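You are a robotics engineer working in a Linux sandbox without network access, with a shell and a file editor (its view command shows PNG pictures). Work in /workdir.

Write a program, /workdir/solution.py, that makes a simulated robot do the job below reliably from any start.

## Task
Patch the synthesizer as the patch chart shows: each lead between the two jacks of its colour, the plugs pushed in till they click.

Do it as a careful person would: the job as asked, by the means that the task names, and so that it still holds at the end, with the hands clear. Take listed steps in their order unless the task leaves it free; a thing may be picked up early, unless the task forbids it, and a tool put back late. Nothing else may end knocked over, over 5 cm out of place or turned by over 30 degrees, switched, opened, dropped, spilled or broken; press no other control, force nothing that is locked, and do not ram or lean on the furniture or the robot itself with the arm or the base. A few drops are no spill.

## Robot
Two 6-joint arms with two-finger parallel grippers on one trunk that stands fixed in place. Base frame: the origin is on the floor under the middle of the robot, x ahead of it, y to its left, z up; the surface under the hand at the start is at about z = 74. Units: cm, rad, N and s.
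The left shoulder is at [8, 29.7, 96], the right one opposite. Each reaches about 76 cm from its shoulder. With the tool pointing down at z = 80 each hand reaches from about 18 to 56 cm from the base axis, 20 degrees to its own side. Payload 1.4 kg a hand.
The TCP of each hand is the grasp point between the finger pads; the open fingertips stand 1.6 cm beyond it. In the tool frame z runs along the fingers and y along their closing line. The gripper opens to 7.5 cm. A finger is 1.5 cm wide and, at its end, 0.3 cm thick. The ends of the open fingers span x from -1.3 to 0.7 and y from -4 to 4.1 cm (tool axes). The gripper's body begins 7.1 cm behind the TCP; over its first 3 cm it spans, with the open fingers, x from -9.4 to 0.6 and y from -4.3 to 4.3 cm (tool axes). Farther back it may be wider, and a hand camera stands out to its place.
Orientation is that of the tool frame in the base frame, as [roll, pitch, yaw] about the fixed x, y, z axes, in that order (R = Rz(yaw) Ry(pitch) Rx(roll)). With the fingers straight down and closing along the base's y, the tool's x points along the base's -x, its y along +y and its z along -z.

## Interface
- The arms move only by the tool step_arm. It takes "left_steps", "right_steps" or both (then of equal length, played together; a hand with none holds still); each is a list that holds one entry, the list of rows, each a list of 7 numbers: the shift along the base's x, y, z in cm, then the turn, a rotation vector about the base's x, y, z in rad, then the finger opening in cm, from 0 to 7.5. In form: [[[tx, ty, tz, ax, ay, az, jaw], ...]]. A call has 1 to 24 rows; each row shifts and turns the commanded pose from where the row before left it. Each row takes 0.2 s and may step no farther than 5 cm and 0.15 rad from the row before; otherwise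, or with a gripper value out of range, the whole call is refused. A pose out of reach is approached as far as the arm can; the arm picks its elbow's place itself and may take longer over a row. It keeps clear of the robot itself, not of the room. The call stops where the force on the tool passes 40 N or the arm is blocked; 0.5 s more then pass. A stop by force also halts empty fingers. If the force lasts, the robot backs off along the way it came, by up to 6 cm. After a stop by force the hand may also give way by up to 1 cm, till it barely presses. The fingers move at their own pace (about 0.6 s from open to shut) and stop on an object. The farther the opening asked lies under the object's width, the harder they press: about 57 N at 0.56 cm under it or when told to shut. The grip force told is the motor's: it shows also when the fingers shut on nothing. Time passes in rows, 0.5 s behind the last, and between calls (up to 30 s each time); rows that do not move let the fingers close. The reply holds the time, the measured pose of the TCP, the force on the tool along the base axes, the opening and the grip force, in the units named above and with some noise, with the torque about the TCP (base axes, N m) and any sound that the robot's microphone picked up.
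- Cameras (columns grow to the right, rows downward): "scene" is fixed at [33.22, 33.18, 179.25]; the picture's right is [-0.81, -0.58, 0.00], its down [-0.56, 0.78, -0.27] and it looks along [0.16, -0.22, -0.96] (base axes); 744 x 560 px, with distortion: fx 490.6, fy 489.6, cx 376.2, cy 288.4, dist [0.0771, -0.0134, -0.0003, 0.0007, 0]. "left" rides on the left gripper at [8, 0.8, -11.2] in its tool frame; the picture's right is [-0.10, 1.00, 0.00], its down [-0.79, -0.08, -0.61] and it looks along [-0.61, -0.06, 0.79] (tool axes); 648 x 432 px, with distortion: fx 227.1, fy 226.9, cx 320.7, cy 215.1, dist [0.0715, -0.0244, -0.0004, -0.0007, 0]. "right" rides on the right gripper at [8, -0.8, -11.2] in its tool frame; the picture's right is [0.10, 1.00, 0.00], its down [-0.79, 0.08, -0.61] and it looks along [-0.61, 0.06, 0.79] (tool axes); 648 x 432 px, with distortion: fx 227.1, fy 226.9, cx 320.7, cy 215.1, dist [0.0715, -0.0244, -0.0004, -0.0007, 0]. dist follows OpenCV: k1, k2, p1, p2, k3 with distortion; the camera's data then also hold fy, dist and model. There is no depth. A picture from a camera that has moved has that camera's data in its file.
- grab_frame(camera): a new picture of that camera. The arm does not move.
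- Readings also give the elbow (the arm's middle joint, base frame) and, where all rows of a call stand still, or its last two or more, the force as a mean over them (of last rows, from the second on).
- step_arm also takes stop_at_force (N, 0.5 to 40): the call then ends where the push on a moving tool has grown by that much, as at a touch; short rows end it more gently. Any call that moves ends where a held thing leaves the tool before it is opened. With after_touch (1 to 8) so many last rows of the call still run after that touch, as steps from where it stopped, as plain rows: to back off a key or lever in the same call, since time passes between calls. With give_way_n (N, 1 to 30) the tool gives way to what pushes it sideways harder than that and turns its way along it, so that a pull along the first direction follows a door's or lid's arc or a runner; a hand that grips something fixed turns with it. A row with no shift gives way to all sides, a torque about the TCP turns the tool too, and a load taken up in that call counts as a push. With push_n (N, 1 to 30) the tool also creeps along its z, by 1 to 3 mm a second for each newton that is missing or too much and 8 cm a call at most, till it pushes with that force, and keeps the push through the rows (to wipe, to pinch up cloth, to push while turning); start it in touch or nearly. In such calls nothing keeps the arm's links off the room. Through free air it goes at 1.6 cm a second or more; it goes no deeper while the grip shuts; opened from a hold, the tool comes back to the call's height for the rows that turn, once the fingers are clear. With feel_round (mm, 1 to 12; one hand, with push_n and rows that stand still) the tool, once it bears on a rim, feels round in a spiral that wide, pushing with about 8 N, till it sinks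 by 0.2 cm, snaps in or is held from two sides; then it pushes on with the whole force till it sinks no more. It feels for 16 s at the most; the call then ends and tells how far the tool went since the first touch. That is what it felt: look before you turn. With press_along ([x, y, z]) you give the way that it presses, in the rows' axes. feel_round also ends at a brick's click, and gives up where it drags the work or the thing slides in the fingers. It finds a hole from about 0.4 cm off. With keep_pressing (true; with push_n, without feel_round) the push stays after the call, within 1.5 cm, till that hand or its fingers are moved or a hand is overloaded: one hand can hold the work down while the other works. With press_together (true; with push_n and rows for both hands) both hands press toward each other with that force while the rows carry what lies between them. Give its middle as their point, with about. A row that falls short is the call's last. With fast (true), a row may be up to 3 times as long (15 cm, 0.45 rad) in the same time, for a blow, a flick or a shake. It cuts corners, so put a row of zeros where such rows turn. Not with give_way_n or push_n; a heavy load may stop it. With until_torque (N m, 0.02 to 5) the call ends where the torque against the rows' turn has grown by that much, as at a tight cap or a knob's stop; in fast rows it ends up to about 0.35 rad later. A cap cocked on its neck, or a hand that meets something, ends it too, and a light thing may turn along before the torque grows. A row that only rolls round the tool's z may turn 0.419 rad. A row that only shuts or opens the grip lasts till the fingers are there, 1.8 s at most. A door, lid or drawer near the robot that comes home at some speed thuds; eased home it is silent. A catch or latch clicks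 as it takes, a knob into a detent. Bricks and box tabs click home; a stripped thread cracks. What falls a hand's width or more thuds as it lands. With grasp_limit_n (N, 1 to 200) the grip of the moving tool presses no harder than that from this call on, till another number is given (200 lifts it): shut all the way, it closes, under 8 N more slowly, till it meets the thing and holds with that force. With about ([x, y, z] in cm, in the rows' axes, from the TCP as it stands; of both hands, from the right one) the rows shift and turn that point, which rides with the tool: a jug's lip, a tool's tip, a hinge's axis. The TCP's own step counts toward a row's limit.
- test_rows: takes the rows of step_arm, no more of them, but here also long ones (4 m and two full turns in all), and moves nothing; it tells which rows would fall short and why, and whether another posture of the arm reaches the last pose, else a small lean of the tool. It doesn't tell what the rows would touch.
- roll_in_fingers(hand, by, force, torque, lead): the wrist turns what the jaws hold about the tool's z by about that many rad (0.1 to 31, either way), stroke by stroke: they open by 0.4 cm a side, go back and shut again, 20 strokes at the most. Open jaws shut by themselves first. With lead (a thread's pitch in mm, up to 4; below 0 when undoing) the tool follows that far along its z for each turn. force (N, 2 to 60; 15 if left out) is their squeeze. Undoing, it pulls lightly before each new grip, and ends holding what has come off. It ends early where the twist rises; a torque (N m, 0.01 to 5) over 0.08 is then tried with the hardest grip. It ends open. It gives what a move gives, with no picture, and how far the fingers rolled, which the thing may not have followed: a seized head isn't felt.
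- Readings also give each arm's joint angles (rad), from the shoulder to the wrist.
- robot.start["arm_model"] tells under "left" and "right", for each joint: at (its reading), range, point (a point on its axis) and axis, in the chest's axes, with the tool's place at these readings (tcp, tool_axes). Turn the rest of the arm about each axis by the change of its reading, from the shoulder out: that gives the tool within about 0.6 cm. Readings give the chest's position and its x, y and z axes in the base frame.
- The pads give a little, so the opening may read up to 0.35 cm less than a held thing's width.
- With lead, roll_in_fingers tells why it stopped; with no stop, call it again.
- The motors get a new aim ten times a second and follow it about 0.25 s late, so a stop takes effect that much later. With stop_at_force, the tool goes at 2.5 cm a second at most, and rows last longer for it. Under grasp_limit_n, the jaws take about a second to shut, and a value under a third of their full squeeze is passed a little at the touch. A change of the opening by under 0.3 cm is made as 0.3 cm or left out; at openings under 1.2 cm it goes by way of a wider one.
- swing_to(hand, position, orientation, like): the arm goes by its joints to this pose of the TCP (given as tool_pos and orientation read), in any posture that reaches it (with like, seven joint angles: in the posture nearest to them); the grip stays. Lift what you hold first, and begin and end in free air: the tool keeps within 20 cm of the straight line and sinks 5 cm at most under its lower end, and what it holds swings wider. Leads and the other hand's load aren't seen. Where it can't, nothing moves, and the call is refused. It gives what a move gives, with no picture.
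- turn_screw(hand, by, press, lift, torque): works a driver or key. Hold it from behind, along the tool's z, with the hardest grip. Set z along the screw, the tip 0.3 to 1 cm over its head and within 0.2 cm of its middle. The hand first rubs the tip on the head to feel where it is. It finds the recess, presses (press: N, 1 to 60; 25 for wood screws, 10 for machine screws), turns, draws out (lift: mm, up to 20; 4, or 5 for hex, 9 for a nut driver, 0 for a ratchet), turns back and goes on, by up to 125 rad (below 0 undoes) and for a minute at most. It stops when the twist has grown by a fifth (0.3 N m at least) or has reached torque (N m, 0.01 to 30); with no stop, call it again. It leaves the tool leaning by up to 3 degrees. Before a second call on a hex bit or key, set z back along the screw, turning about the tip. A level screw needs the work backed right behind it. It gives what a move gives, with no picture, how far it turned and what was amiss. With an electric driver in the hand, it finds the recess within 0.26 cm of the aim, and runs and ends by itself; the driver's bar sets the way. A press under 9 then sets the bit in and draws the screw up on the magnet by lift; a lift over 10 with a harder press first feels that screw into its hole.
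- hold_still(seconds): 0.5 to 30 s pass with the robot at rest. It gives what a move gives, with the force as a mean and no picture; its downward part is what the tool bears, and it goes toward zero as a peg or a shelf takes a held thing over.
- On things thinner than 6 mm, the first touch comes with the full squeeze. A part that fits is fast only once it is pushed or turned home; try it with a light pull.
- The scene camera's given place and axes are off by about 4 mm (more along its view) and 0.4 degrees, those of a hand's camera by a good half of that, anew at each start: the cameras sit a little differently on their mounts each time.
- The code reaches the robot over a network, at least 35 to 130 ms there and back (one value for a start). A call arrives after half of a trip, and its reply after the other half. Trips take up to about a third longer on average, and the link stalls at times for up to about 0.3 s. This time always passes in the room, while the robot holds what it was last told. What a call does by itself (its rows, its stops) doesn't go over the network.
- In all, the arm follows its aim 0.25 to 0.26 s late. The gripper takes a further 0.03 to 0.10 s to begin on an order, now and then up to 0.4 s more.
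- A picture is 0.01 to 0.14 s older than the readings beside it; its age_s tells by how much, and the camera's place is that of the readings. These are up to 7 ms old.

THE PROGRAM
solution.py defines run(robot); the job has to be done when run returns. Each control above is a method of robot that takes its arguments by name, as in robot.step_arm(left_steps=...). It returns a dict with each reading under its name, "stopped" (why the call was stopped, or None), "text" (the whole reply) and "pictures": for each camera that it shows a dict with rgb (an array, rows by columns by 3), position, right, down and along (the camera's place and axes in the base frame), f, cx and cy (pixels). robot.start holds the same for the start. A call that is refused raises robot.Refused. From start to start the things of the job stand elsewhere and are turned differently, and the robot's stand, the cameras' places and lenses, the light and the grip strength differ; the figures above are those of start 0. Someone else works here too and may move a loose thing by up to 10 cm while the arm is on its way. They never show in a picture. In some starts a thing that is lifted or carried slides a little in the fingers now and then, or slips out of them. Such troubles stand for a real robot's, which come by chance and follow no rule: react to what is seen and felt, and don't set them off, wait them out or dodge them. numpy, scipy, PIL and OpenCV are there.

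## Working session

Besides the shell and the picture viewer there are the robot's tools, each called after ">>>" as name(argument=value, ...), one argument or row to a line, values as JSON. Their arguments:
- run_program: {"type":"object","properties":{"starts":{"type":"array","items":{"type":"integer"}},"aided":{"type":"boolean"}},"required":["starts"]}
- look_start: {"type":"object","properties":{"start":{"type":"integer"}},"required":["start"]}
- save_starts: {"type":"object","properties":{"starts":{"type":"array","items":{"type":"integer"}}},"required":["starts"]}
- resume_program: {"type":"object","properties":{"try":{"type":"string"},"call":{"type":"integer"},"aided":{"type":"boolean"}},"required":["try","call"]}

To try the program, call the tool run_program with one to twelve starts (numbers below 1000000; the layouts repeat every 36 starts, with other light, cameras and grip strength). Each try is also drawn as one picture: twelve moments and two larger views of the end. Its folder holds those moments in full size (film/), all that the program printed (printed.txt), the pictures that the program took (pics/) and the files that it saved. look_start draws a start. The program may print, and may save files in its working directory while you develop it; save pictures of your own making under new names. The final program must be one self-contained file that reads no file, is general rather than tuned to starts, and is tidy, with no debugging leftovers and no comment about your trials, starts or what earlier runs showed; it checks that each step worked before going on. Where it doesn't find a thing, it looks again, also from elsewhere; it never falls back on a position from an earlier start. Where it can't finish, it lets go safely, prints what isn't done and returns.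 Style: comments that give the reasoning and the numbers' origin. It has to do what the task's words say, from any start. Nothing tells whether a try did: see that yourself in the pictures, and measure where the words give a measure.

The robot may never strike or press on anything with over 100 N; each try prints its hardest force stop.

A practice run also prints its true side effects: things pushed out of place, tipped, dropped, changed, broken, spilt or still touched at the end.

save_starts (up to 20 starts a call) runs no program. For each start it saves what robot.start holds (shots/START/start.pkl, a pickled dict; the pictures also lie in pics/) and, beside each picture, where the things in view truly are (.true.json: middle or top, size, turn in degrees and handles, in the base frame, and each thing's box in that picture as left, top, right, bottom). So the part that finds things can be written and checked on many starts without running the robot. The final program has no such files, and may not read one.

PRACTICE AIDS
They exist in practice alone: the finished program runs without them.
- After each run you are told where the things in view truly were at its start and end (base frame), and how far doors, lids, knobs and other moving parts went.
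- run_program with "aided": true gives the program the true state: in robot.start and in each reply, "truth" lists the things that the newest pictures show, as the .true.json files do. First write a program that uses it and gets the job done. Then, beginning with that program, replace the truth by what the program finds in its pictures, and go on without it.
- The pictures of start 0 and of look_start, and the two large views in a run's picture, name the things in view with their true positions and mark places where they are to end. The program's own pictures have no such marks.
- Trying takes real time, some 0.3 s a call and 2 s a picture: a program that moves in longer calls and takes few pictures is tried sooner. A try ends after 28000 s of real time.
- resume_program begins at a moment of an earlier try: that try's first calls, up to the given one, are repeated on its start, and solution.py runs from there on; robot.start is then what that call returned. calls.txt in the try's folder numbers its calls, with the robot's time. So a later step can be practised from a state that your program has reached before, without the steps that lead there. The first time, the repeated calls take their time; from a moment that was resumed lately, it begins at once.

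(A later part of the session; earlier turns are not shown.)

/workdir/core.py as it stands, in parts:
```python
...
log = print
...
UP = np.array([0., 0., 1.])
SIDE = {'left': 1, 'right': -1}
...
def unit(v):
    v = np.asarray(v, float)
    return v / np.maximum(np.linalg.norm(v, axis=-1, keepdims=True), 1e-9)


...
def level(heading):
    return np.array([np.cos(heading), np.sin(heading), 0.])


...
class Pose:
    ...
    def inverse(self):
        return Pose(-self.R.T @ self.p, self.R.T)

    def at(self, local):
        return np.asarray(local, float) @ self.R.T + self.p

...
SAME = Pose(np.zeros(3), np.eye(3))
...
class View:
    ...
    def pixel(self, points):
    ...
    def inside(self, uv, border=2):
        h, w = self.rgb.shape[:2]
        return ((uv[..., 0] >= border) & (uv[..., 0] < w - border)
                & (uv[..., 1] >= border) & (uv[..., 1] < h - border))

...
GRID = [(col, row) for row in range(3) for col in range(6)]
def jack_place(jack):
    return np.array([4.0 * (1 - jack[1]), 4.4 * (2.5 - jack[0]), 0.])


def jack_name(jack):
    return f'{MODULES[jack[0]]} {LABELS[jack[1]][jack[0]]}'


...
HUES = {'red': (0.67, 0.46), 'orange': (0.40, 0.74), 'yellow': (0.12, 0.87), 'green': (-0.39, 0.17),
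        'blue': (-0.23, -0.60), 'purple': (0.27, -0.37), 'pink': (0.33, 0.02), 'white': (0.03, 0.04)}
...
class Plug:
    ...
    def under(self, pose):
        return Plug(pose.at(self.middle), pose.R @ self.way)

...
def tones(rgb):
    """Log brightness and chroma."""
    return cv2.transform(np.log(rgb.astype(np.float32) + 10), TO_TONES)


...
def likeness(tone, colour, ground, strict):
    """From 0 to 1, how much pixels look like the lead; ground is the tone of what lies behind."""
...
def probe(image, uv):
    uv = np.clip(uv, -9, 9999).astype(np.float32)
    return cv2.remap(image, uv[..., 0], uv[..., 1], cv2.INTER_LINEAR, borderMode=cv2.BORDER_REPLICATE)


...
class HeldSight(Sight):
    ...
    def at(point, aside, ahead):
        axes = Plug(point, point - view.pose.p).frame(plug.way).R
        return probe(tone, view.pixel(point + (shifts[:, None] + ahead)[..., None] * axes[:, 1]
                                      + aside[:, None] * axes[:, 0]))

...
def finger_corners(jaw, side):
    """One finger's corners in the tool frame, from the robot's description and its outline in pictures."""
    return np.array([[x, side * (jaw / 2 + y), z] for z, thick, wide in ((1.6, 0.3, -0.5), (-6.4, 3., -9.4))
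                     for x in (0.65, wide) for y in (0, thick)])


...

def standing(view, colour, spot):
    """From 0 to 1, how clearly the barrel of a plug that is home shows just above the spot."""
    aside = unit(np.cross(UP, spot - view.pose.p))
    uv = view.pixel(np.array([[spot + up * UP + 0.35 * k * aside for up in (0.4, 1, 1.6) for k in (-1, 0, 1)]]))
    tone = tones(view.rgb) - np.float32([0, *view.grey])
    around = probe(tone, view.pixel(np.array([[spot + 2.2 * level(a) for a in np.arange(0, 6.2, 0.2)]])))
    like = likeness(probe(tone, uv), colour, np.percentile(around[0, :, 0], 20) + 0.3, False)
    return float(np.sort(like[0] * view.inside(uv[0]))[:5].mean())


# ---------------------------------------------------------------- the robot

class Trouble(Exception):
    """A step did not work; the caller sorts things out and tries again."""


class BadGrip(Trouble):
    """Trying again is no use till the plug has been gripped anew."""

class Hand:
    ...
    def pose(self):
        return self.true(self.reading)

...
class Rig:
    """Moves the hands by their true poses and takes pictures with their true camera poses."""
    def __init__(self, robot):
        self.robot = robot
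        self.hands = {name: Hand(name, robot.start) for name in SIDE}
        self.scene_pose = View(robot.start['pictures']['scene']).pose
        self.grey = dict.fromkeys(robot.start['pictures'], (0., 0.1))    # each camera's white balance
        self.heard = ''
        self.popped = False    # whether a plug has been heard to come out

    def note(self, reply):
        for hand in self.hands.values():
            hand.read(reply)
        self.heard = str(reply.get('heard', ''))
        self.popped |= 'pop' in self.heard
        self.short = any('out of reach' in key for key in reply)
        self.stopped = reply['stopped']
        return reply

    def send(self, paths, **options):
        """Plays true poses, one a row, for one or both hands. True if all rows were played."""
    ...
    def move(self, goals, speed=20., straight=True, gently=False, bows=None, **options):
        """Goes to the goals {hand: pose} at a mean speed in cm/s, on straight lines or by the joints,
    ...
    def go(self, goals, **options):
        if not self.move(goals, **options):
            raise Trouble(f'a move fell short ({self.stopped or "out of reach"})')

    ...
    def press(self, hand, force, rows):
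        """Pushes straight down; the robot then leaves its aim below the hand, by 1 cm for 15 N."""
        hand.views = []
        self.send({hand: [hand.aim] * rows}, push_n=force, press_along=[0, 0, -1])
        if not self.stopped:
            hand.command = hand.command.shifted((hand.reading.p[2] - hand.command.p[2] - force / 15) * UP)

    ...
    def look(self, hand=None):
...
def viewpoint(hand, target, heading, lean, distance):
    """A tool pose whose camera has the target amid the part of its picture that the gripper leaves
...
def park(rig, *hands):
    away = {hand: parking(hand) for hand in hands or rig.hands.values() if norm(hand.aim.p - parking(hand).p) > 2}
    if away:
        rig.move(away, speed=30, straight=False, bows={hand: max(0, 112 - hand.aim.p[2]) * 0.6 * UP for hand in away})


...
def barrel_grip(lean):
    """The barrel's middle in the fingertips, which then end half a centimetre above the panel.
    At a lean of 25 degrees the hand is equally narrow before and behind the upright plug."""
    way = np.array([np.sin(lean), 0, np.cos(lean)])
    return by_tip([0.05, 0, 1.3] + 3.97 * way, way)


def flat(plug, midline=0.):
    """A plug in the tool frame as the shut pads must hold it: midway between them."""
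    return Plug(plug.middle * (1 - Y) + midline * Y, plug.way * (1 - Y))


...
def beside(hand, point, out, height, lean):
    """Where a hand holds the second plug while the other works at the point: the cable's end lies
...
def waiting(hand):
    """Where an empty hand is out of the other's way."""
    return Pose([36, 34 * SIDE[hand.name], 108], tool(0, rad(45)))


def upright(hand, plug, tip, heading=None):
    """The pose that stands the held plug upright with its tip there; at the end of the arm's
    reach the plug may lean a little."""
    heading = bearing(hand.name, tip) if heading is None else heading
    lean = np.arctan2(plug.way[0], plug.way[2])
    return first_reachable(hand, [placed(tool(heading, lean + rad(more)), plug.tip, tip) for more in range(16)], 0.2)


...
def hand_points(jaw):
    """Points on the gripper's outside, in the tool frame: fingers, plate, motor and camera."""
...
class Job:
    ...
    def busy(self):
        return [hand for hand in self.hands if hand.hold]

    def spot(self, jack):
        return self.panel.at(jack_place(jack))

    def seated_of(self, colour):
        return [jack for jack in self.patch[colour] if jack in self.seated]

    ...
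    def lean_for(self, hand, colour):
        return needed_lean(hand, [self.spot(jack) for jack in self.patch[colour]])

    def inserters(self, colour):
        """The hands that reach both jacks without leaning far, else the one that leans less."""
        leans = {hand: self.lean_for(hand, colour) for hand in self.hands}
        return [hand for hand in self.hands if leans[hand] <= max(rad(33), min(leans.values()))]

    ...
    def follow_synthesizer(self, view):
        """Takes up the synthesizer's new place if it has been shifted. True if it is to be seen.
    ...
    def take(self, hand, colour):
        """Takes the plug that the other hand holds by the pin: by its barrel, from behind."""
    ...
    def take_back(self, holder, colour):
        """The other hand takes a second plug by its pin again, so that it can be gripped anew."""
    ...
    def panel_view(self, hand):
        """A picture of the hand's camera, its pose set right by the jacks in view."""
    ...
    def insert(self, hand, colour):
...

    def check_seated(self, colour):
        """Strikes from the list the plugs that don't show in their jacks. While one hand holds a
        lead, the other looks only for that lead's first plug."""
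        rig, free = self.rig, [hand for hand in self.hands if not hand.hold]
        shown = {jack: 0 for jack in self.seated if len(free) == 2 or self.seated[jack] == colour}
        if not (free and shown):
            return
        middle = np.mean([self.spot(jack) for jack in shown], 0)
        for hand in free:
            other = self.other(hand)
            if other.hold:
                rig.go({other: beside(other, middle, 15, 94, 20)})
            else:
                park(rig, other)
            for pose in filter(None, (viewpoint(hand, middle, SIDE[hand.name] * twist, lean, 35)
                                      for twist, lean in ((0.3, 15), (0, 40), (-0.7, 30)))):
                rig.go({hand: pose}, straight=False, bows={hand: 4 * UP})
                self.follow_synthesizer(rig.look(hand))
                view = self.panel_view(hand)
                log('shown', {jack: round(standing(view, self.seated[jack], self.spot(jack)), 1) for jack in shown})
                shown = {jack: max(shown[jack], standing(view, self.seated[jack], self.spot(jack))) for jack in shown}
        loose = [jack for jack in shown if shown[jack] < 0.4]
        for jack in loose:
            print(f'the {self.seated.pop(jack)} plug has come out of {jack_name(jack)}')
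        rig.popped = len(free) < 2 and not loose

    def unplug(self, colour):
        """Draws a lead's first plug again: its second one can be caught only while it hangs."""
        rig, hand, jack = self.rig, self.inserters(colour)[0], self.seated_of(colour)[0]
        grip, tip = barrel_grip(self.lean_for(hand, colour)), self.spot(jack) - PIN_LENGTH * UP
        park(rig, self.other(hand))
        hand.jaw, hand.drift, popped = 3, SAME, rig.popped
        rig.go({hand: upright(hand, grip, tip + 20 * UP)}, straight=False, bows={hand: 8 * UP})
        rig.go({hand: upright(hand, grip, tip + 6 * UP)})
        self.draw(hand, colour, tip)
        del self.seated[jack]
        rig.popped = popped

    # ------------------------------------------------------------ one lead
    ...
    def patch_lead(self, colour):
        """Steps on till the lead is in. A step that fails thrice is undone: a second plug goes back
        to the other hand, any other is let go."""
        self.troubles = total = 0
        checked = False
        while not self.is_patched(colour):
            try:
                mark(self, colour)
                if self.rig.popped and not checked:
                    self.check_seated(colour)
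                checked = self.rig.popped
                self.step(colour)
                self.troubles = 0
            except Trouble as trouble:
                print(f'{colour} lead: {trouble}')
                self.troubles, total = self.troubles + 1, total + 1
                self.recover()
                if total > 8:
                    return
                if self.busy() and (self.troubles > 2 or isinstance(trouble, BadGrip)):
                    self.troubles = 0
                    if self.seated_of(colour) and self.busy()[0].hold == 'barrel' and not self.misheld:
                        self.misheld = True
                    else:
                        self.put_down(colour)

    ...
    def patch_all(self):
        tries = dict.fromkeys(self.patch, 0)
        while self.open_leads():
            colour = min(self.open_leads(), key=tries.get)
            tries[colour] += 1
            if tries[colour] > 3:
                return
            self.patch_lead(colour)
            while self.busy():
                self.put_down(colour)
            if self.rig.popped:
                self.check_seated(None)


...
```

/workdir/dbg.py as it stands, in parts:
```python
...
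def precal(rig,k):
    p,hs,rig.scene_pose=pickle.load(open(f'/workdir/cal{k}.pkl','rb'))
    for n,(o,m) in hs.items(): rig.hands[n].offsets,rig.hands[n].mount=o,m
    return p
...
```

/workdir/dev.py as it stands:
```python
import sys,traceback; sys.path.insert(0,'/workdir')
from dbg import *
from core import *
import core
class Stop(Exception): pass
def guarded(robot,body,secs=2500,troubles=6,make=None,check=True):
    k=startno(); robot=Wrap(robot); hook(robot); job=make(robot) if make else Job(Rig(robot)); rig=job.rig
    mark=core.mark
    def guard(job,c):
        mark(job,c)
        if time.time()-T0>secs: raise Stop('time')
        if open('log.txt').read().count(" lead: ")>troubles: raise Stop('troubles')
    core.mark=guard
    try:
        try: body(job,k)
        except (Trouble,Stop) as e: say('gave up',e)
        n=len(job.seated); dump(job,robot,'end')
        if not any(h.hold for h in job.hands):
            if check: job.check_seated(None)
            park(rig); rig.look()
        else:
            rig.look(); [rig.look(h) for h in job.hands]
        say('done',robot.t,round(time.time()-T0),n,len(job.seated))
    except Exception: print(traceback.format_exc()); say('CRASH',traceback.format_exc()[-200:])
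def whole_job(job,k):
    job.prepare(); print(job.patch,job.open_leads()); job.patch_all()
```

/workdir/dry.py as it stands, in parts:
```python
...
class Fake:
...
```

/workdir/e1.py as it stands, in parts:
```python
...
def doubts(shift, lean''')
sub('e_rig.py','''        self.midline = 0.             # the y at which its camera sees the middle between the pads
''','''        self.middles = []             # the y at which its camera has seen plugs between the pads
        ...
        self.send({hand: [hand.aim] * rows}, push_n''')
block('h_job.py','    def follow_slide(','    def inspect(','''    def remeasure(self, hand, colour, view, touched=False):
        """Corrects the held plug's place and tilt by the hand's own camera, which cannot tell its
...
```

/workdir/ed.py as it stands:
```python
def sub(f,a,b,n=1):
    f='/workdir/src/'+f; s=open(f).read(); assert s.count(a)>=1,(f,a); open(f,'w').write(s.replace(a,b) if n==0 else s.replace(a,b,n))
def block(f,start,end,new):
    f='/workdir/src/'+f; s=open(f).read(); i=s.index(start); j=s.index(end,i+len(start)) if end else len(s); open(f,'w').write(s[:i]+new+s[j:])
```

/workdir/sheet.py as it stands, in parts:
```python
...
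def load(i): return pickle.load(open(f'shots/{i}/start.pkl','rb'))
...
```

View /workdir/v/a.jpg

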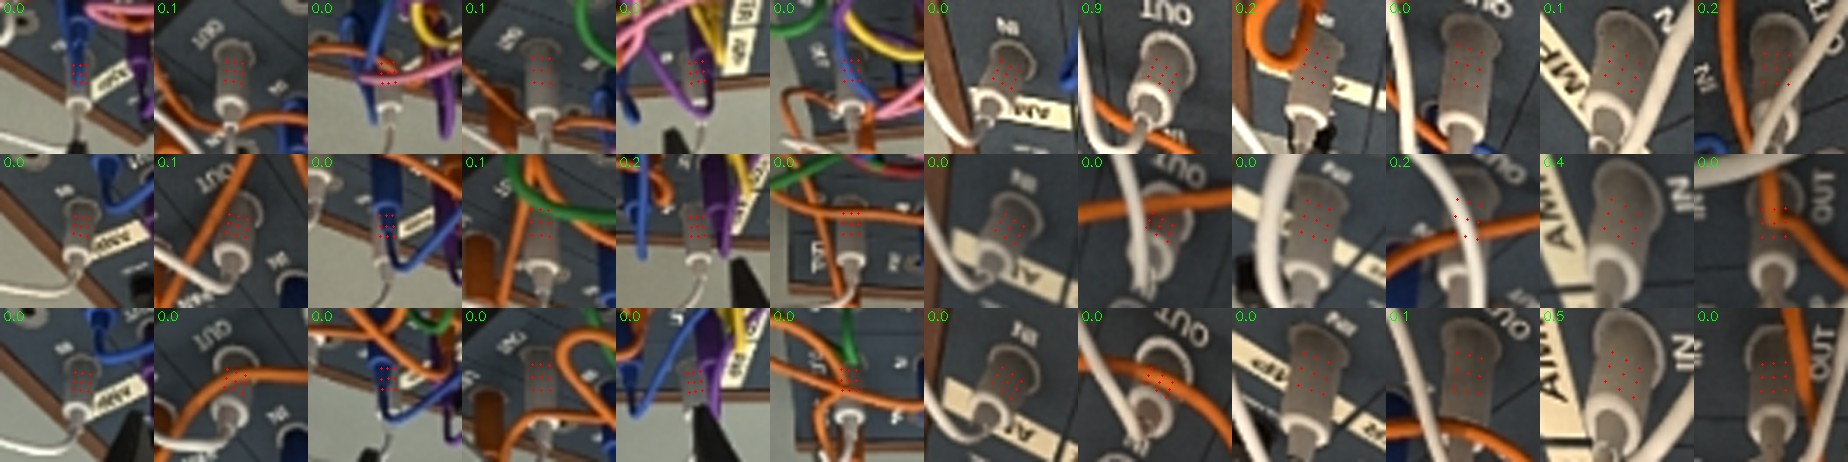

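```bash
cd /workdir && cat > x8.py <<'E'
from w3 import *
def standing2(view, colour, spot):
    aside = unit(np.cross(UP, spot - view.pose.p))
    uv = view.pixel(np.array([[spot + up * UP + 0.35 * k * aside for up in (0, 0.4, 1, 1.6, 2.2) for k in (-1, 0, 1)]]))
    tone = tones(view.rgb) - np.float32([0, *view.grey])
    around = probe(tone, view.pixel(np.array([[spot + 2.2 * level(a) for a in np.arange(0, 6.2, 0.2)]])))
    like = likeness(probe(tone, uv), colour, np.percentile(around[0, :, 0], 25) - G, colour=='white')
    return float(np.sort(like[0] * view.inside(uv[0]))[:N].mean())
E=pickle.load(open('data/ends.pkl','rb'))
for G,N in ((0.1,5),(0.1,3),(0.0,5),(0.2,3),(0.1,8)):
  print(G,N); W=[];C=[];NW=[];NC=[]
  for i in range(0,len(E),3):
    g=E[i:i+3]; c=g[0]
    f=lambda j,col:max(standing2(c['view'],col,c['panel'].at(jack_place(j))) for c in g)
    for j,col in c['seated'].items(): (W if col=='white' else C).append(f(j,col))
    for j in ((5,1),(3,2)): NW.append(f(j,'white')); NC+= [f(j,col) for col in HUES if col!='white']
  print('white',np.sort(W)[:10],'neg',np.sort(NW)[-6:]); print('col',np.sort(C)[:14],'neg',np.sort(NC)[-8:])
E
python3 x8.py
```

```text
0.1 5
white [0.   0.   0.   0.   0.   0.03 0.07 0.37 0.4  0.4 ] neg [0.42 0.48 0.51 0.52 0.55 0.76]
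col [0. 0. 0. 0. 0. 0. 0. 0. 0. 0. 0. 0. 0. 0.] neg [0.05 0.06 0.06 0.12 0.17 0.25 1.   1.  ]
0.1 3
white [0.   0.   0.   0.   0.   0.   0.   0.   0.05 0.07] neg [0.21 0.22 0.25 0.26 0.32 0.59]
col [0. 0. 0. 0. 0. 0. 0. 0. 0. 0. 0. 0. 0. 0.] neg [0. 0. 0. 0. 0. 0. 1. 1.]
0.0 5
white [0.   0.   0.   0.   0.   0.02 0.05 0.2  0.22 0.25] neg [0.24 0.31 0.37 0.37 0.39 0.53]
col [0. 0. 0. 0. 0. 0. 0. 0. 0. 0. 0. 0. 0. 0.] neg [0.05 0.06 0.06 0.12 0.17 0.25 1.   1.  ]
0.2 3
white [0.   0.   0.   0.   0.   0.   0.   0.   0.06 0.07] neg [0.28 0.3  0.33 0.38 0.44 0.94]
col [0. 0. 0. 0. 0. 0. 0. 0. 0. 0. 0. 0. 0. 0.] neg [0. 0. 0. 0. 0. 0. 1. 1.]
0.1 8
white [0.   0.1  0.24 0.25 0.25 0.31 0.39 0.61 0.62 0.62] neg [0.64 0.67 0.69 0.7  0.72 0.85]
col [0.   0.   0.   0.   0.   0.   0.   0.   0.   0.   0.02 0.1  0.11 0.11] neg [0.29 0.29 0.33 0.34 0.45 0.53 1.   1.  ]
```

```bash
cd /workdir && cat > x8.py <<'E'
from w3 import *
def gaping(view, spot):
    ring = np.array([level(a) for a in np.arange(16) * np.pi / 8])
    uv = view.pixel(spot + np.array([0.12 * ring, 0.62 * ring]))
    hole, rim = probe(tones(view.rgb), uv)[..., 0]
    return float(np.percentile(rim, 15) - hole.mean()) * view.inside(uv).all()
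E=pickle.load(open('data/ends.pkl','rb')); P=[];N=[];SN=[]
for i in range(0,len(E),3):
    g=E[i:i+3]; c=g[0]
    f=lambda j:max(gaping(c['view'],c['panel'].at(jack_place(j))) for c in g)
    for j in GRID:
        s=max(standing(d['view'],c['seated'][j],d['panel'].at(jack_place(j))) for d in g) if j in c['seated'] else 0
        (N if j in c['seated'] else P).append((round(f(j),2),c['spec'],c['n'],j,round(s,1)))
print('seated',sorted(N)[-14:]); print('empty',sorted(P)[:16],len(P),np.median([p[0] for p in P]))
E
python3 x8.py
```

```text
seated [(np.float64(0.46), '030.40', 717, (2, 2), 1.0), (np.float64(0.48), '030.39', 924, (5, 2), 1.0), (np.float64(0.48), '030.43', 895, (4, 0), 1.0), (np.float64(0.52), '030.45', 826, (3, 1), 1.0), (np.float64(0.53), '030.47', 991, (3, 1), 1.0), (np.float64(0.59), '030.38', 799, (4, 2), 0.6), (np.float64(0.63), '030.42', 932, (3, 1), 1.0), (np.float64(0.71), '030.42', 942, (1, 1), 0.0), (np.float64(0.74), '030.38', 799, (2, 1), 1.0), (np.float64(0.76), '030.37', 903, (4, 0), 0.0), (np.float64(1.25), '030.40', 707, (3, 1), 0.0), (np.float64(1.31), '030.40', 707, (5, 2), 0.0), (np.float64(1.35), '030.40', 717, (5, 2), 0.0), (np.float64(1.4), '030.40', 717, (3, 1), 0.0)]
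empty [(np.float64(0.03), '030.39', 1019, (2, 0), 0), (np.float64(0.11), '030.40', 717, (1, 1), 0), (np.float64(0.21), '030.39', 1040, (5, 1), 0), (np.float64(0.22), '030.40', 707, (4, 2), 0), (np.float64(0.25), '030.39', 1029, (2, 0), 0), (np.float64(0.25), '030.40', 707, (1, 1), 0), (np.float64(0.38), '030.39', 1019, (5, 1), 0), (np.float64(0.47), '030.39', 924, (5, 1), 0), (np.float64(0.52), '030.45', 826, (3, 2), 0), (np.float64(0.62), '030.44', 819, (5, 1), 0), (np.float64(0.69), '030.38', 789, (2, 0), 0), (np.float64(0.76), '030.40', 707, (4, 0), 0), (np.float64(0.77), '030.40', 717, (1, 0), 0), (np.float64(0.83), '030.40', 717, (2, 0), 0), (np.float64(0.84), '030.43', 895, (3, 2), 0), (np.float64(0.85), '030.47', 991, (5, 1), 0)] 67 1.16
```

```bash
cd /workdir && cat > e3.py <<'E'
from ed import *
block('d_table.py','def standing(',None,'''def standing(view, colour, spot):
    """From 0 to 1, how clearly the barrel of a plug that is home shows just above the spot.
    The white one's shaded side is as grey as a jack's ring, and tells nothing."""
    if colour == 'white':
        return 0.5
    aside = unit(np.cross(UP, spot - view.pose.p))
    uv = view.pixel(np.array([[spot + up * UP + 0.35 * k * aside for up in (0.4, 1, 1.6) for k in (-1, 0, 1)]]))
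    like = likeness(probe(tones(view.rgb), uv) - np.float32([0, *view.grey]), colour, 0, False)
    return float(np.sort(like[0] * view.inside(uv[0]))[:5].mean())


def gaping(view, spot):
    """By how much a jack's middle is darker than its ring: about 1.2 for an empty one in full view."""
    ring = np.array([level(a) for a in np.arange(16) * np.pi / 8])
    uv = view.pixel(spot + np.array([0.12 * ring, 0.62 * ring]))
    hole, rim = probe(tones(view.rgb), uv)[..., 0]
    return max(float(np.percentile(rim, 15) - hole.mean()), 0) * view.inside(uv).all()
''')
block('h_job.py','    def check_seated(','    def unplug(','''    def check_seated(self, colour):
        """After a pop, strikes from the list the plugs that have come out. While one hand holds a
        lead, the other looks only for that lead's first plug."""
        rig, free = self.rig, [hand for hand in self.hands if not hand.hold]
        jacks = list(self.seated) if len(free) == 2 else self.seated_of(colour)
        if not (free and jacks):
            return
        middle, views = np.mean([self.spot(jack) for jack in jacks], 0), []
        for hand in free:
            other = self.other(hand)
            if other.hold:
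                rig.go({other: beside(other, middle, 15, 94, 20)})
            else:
                park(rig, other)
            for pose in filter(None, (viewpoint(hand, middle, SIDE[hand.name] * twist, lean, 35)
                                      for twist, lean in ((0.3, 15), (0, 40), (-0.7, 30)))):
                rig.move({hand: pose}, straight=False, bows={hand: 4 * UP})
                self.follow_synthesizer(rig.look(hand))
                views.append(self.panel_view(hand))
        doubt = {jack: max((gaping(view, self.spot(jack)) for view in views), default=0)
                 - max((standing(view, self.seated[jack], self.spot(jack)) for view in views), default=0)
                 for jack in jacks}
        log('doubts', {jack: round(doubt[jack], 1) for jack in jacks})
        # Cables may hide an empty jack, so for each pop the most doubtful one counts as empty.
        heard = rig.pops if len(free) == 2 else 0
        for rank, jack in enumerate(sorted(jacks, key=doubt.get, reverse=True)):
            if doubt[jack] > (-0.1 if rank < heard else 0.5):
                print(f'the {self.seated.pop(jack)} plug has come out of {jack_name(jack)}')
                rig.pops = max(rig.pops - 1, 0)
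        if len(free) == 2:
            rig.pops = 0

''')
sub('h_job.py',"hand.jaw, hand.drift, popped = 3, SAME, rig.popped","hand.jaw, hand.drift, pops = 3, SAME, rig.pops")
sub('h_job.py',"        rig.popped = popped\n","        rig.pops = pops\n")
sub('h_job.py','''        checked = False
''','''        checked = 0
''')
sub('h_job.py','''                if self.rig.popped and not checked:
                    self.check_seated(colour)
                checked = self.rig.popped
''','''                if self.rig.pops > checked:
                    self.check_seated(colour)
                checked = self.rig.pops
''')
sub('h_job.py',"            if self.rig.popped:\n","            if self.rig.pops:\n")
sub('e_rig.py',"self.popped = False    # whether a plug has been heard to come out","self.pops = 0    # plugs that have been heard to come out and are not yet accounted for")
sub('e_rig.py',"self.popped |= 'pop' in self.heard","self.pops += 'pop' in self.heard")
E
python3 e3.py && ./build.sh && grep -n "popped" core.py; cat z13.py; cat > x9.py <<'E'
from w3 import *
E=pickle.load(open('data/ends.pkl','rb')); from itertools import groupby
for spec,g in groupby(E,key=lambda c:c['spec']):
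    g=list(g)[-6:]; c=g[-1]; seated=g[0]['seated']
    d={j:round(max(gaping(e['view'],e['panel'].at(jack_place(j))) for e in g)-max(standing(e['view'],col,e['panel'].at(jack_place(j))) for e in g),2) for j,col in seated.items()}
    print(spec,[(j,float(d[j])) for j in sorted(d,key=d.get)[-4:]])
E
python3 x9.py
```

```text
# crash test of the job's flow with a kinematic stand-in for the robot
from dry import *
import core
r=Fake(3); rig=Rig(r); job=Job(rig); job.panel=precal(rig,3); job.face=pickle.load(open('data/3_face.pkl','rb'))
job.patch=dict(red=[(0,0),(1,2)],yellow=[(0,1),(3,0)],green=[(0,2),(2,2)],blue=[(1,1),(4,1)],pink=[(1,0),(2,0)],purple=[(2,1),(4,0)],orange=[(3,1),(5,2)],white=[(5,0),(4,2)])
r.grab_frame=lambda camera:{'pictures':r.start['pictures']}; r.hold_still=lambda seconds:r.state
print(job.open_leads()); L,R=job.hands
job.seated={(0,0):'red'}; job.check_seated(None); print(job.seated,r.t)
job.seated={(0,0):'red'}; L.hold,L.plug='pin',pin_grip(); job.check_seated('red'); print(r.t)
job.seated={(0,0):'red'}; job.put_down('red'); job.seated={}; L.hold,L.plug='pin',pin_grip(); job.put_down('red')
L.hold,L.plug,R.hold,R.plug='pin',pin_grip(),'barrel',barrel_grip(rad(25)); rig.go({R:offering(R,0),L:facing(L,np.array([45,-10,117.]),14,-0.8)})
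job.follow_synthesizer=lambda v:True
try: job.insert(R,'red')
except Trouble as e: print(e)
job.put_down('red'); print(L.pose.p,R.pose.p)
030.37 [((1, 1), -0.63), ((4, 2), -0.44), ((5, 0), -0.35), ((4, 0), -0.24)]
030.38 [((0, 0), -0.56), ((5, 0), -0.39), ((2, 1), -0.26), ((4, 2), 0.09)]
030.39 [((1, 2), -0.62), ((1, 0), -0.61), ((5, 0), -0.49), ((4, 2), -0.43)]
030.40 [((4, 1), -0.63), ((2, 2), -0.54), ((5, 2), 1.35), ((3, 1), 1.4)]
030.42 [((5, 0), -0.45), ((3, 1), -0.37), ((4, 2), -0.37), ((1, 1), -0.29)]
030.43 [((2, 0), -0.58), ((4, 0), -0.52), ((5, 0), -0.43), ((4, 2), -0.29)]
030.44 [((1, 1), -0.65), ((3, 1), -0.58), ((5, 0), -0.5), ((4, 2), -0.37)]
030.45 [((0, 2), -0.57), ((5, 0), -0.49), ((3, 1), -0.48), ((4, 2), -0.39)]
030.47 [((0, 0), -0.55), ((5, 0), -0.5), ((3, 1), -0.47), ((4, 2), -0.46)]
```

```bash
cd /workdir && cat dry.py | head -40; cat > z14.py <<'E'
from dry import *
import core
from scipy.spatial import cKDTree
core.log=lambda *a:None
def dense(jaw):
    P=[]
    for side in (1,-1):
        c=finger_corners(jaw,side)
        for t in np.linspace(0,1,17):
            q=c[:4]+(c[4:]-c[:4])*t
            for u in np.linspace(0,1,7):
                for w in (0,1): P.append((q[0]*(1-u)+q[2]*u)*(1-w)+(q[1]*(1-u)+q[3]*u)*w)
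    return np.vstack([P,hand_points(jaw)])
for k in (3,5,8):
  r=Fake(k); rig=Rig(r); job=Job(rig); job.panel=precal(rig,k); job.face=pickle.load(open(f'data/{k}_face.pkl','rb'))
  job.patch=dict(red=[(0,0),(1,2)],yellow=[(0,1),(3,0)],green=[(0,2),(2,2)],blue=[(1,1),(4,1)],pink=[(1,0),(2,0)],purple=[(2,1),(4,0)],orange=[(3,1),(5,2)],white=[(5,0),(4,2)])
  r.grab_frame=lambda camera:{'pictures':r.start['pictures']}; r.hold_still=lambda seconds:r.state
  job.shown=lambda hand,colour,views:hand.plug.under(hand.pose)
  def shut(hand,plug): hand.jaw=0.6; hand.plug,hand.hold=flat(plug.under(hand.pose.inverse())),'pin'
  job.shut_on_pin=shut
  for colour in ('green','orange','white','pink'):
    for A in job.inserters(colour):
      B=job.other(A); park(rig); job.seated={job.patch[colour][0]:colour}; A.hold,A.plug,B.hold,A.jaw='barrel',barrel_grip(job.lean_for(A,colour)),None,1.4
      rig.move({A:upright(A,A.plug,job.spot(job.patch[colour][1])+9*UP),B:waiting(B)},straight=False)
      gaps=[]; low=[]; send=rig.send
      def spy(paths,**o):
          n=len(next(iter(paths.values()))); g=9
          for i in range(n):
              pts=[(paths[h][i] if h in paths else h.pose).at(dense(h.jaw)) for h in (A,B)]
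              g=min(g,cKDTree(pts[0]).query(pts[1])[0].min()); low.append(min(p[:,2].min() for p in pts))
          gaps.append(round(float(g),1)); return send(paths,**o)
      rig.send=spy
      try: job.take_back(A,colour); job.offered=lambda s,h:h.plug.under(h.pose); job.take(A,colour)
      except Trouble as e: gaps.append(str(e))
      rig.send=send; print(k,colour,A.name,round(np.degrees(job.lean_for(A,colour))),gaps,round(min(low),1))
E
python3 z14.py; python3 z13.py 2>&1 | tail -8 | cut -c1-200
```

```text
# kinematic check of parking etc. without the simulator
from dbg import *
from core import *
from scipy.spatial.transform import Rotation as Ro
class Fake:
    def __init__(s,k):
        s.start=pickle.load(open(f'shots/{k}/start.pkl','rb')); s.state={k:v for k,v in s.start.items() if k!='pictures'}; s.state['stopped']=None; s.t=0; s.trail=[]
    def step_arm(s,**kw):
        for n in ('left','right'):
            if n+'_steps' in kw:
                p=Pose(s.state[n+'_tool_pos'],Ro.from_euler('xyz',s.state[n+'_orientation']).as_matrix())
                for r in kw[n+'_steps'][0]:
                    p=p.nudged(np.array(r[:6])); s.trail.append((n,p))
                    if leeway(joints(n,p))<-0.005: print('LIMIT',n,p.p,joints(n,p))
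                s.state[n+'_tool_pos']=p.p; s.state[n+'_orientation']=Ro.from_matrix(p.R).as_euler('xyz'); rows=len(kw[n+'_steps'][0])
        s.t+=0.2*rows+0.6
        return s.state
if __name__=='__main__':
    r=Fake(0); rig=Rig(r); precal(rig,0); park(rig); print(r.t,[p.p.round() for n,p in r.trail if n=='right'][::2]); r.trail=[]
    R=rig.hands['right']; rig.go({R:Pose([42,-23,84],tool(2,0))},straight=False,bows={R:12*UP}); print(r.t,[p.p.round() for n,p in r.trail if n=='right'][::2])
3 green left 25 [9.0, 9.0, 6.8, 1.6, 1.0, 1.6, 6.0, 2.3, 1.0, 1.5, 1.0, 2.6, 'the fingers missed the barrel'] 91.3
3 green right 25 [9.0, 9.0, 6.8, 1.6, 1.0, 1.6, 6.0, 2.3, 1.0, 1.5, 1.0, 2.6, 'the fingers missed the barrel'] 91.3
3 orange left 30 [9.0, 9.0, 6.8, 1.6, 1.0, 1.6, 6.2, 2.5, 1.0, 1.5, 1.0, 2.6, 'the fingers missed the barrel'] 90.3
3 orange right 25 [9.0, 9.0, 6.8, 1.6, 1.0, 1.6, 6.0, 2.3, 1.0, 1.5, 1.0, 2.6, 'the fingers missed the barrel'] 91.3
3 white right 25 [9.0, 9.0, 6.8, 1.6, 1.0, 1.6, 6.0, 2.3, 1.0, 1.5, 1.0, 2.6, 'the fingers missed the barrel'] 91.3
3 pink left 25 [9.0, 9.0, 6.8, 1.6, 1.0, 1.6, 6.0, 2.3, 1.0, 1.5, 1.0, 2.6, 'the fingers missed the barrel'] 91.3
3 pink right 29 [9.0, 9.0, 6.8, 1.6, 1.0, 1.6, 6.1, 2.4, 1.0, 1.5, 1.0, 2.6, 'the fingers missed the barrel'] 90.6
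5 green left 25 [9.0, 9.0, 6.8, 1.6, 1.0, 1.6, 6.0, 2.3, 1.0, 1.5, 1.0, 2.6, 'the fingers missed the barrel'] 91.2
5 orange left 25 [9.0, 9.0, 6.8, 1.6, 1.0, 1.6, 6.0, 2.3, 1.0, 1.5, 1.0, 2.6, 'the fingers missed the barrel'] 91.2
5 orange right 25 [9.0, 9.0, 6.8, 1.6, 1.0, 1.6, 6.0, 2.3, 1.0, 1.5, 1.0, 2.6, 'the fingers missed the barrel'] 91.2
5 white right 25 [9.0, 9.0, 6.8, 1.6, 1.0, 1.6, 6.0, 2.3, 1.0, 1.5, 1.0, 2.6, 'the fingers missed the barrel'] 91.2
5 pink left 25 [9.0, 9.0, 6.8, 1.6, 1.0, 1.6, 6.0, 2.3, 1.0, 1.5, 1.0, 2.6, 'the fingers missed the barrel'] 91.2
8 green left 25 [9.0, 9.0, 6.8, 1.6, 1.0, 1.6, 6.0, 2.3, 1.0, 1.5, 1.0, 2.6, 'the fingers missed the barrel'] 91.3
8 green right 25 [9.0, 9.0, 6.8, 1.6, 1.0, 1.6, 6.1, 2.3, 1.0, 1.5, 1.0, 2.6, 'the fingers missed the barrel'] 91.3
8 orange right 25 [9.0, 9.0, 6.8, 1.6, 1.0, 1.6, 6.1, 2.3, 1.0, 1.5, 1.0, 2.6, 'the fingers missed the barrel'] 91.3
8 white right 25 [9.0, 9.0, 6.8, 1.6, 1.0, 1.6, 6.1, 2.3, 1.0, 1.5, 1.0, 2.6, 'the fingers missed the barrel'] 91.3
8 pink left 26 [9.0, 9.0, 6.8, 1.6, 1.0, 1.6, 6.1, 2.4, 1.0, 1.5, 1.0, 2.6, 'the fingers missed the barrel'] 91.0
8 pink right 25 [9.0, 9.0, 6.8, 1.6, 1.0, 1.6, 6.1, 2.3, 1.0, 1.5, 1.0, 2.6, 'the fingers missed the barrel'] 91.3
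39.2
midline 0.1 0.01 0.0
ends 1 [-0.21] -0.17 0.26 0.0
drift 35 [ 0.02 -0.04  0.12]
midline 0.1 0.01 0.0
ends 2 [-0.21] -0.17 0.26 0.0
the right hand cannot reach [73. 23. 77.]
[ 43.21   0.35 122.04] [ 30.94 -11.54 106.48]
```

```bash
cd /workdir && cat > solution.py <<'E'
import sys; sys.path.insert(0,'/workdir')
from dev import *
done=set()
def once(key):
    if key in done: return False
    done.add(key); return True
step0,push0,anew0=Job.step,Job.push,Job.push_anew
def step(self,colour):
    if colour in ('green','purple') and self.seated_of(colour) and [h.hold for h in self.busy()]==['barrel'] and once(colour): self.misheld=True; print('FORCED take_back')
    step0(self,colour)
def push(self,hand):
    if 'stall' in done: return push0(self,hand)
    self.rig.press(hand,10,7); return 'snap' in self.rig.heard
def anew(self,hand):
    if once('stall'): print('FORCED stall'); return False
    return anew0(self,hand)
Job.step,Job.push,Job.push_anew=step,push,anew
def run(robot): guarded(robot,whole_job,secs=5800,troubles=5)
E
```

```text
(no output)
```

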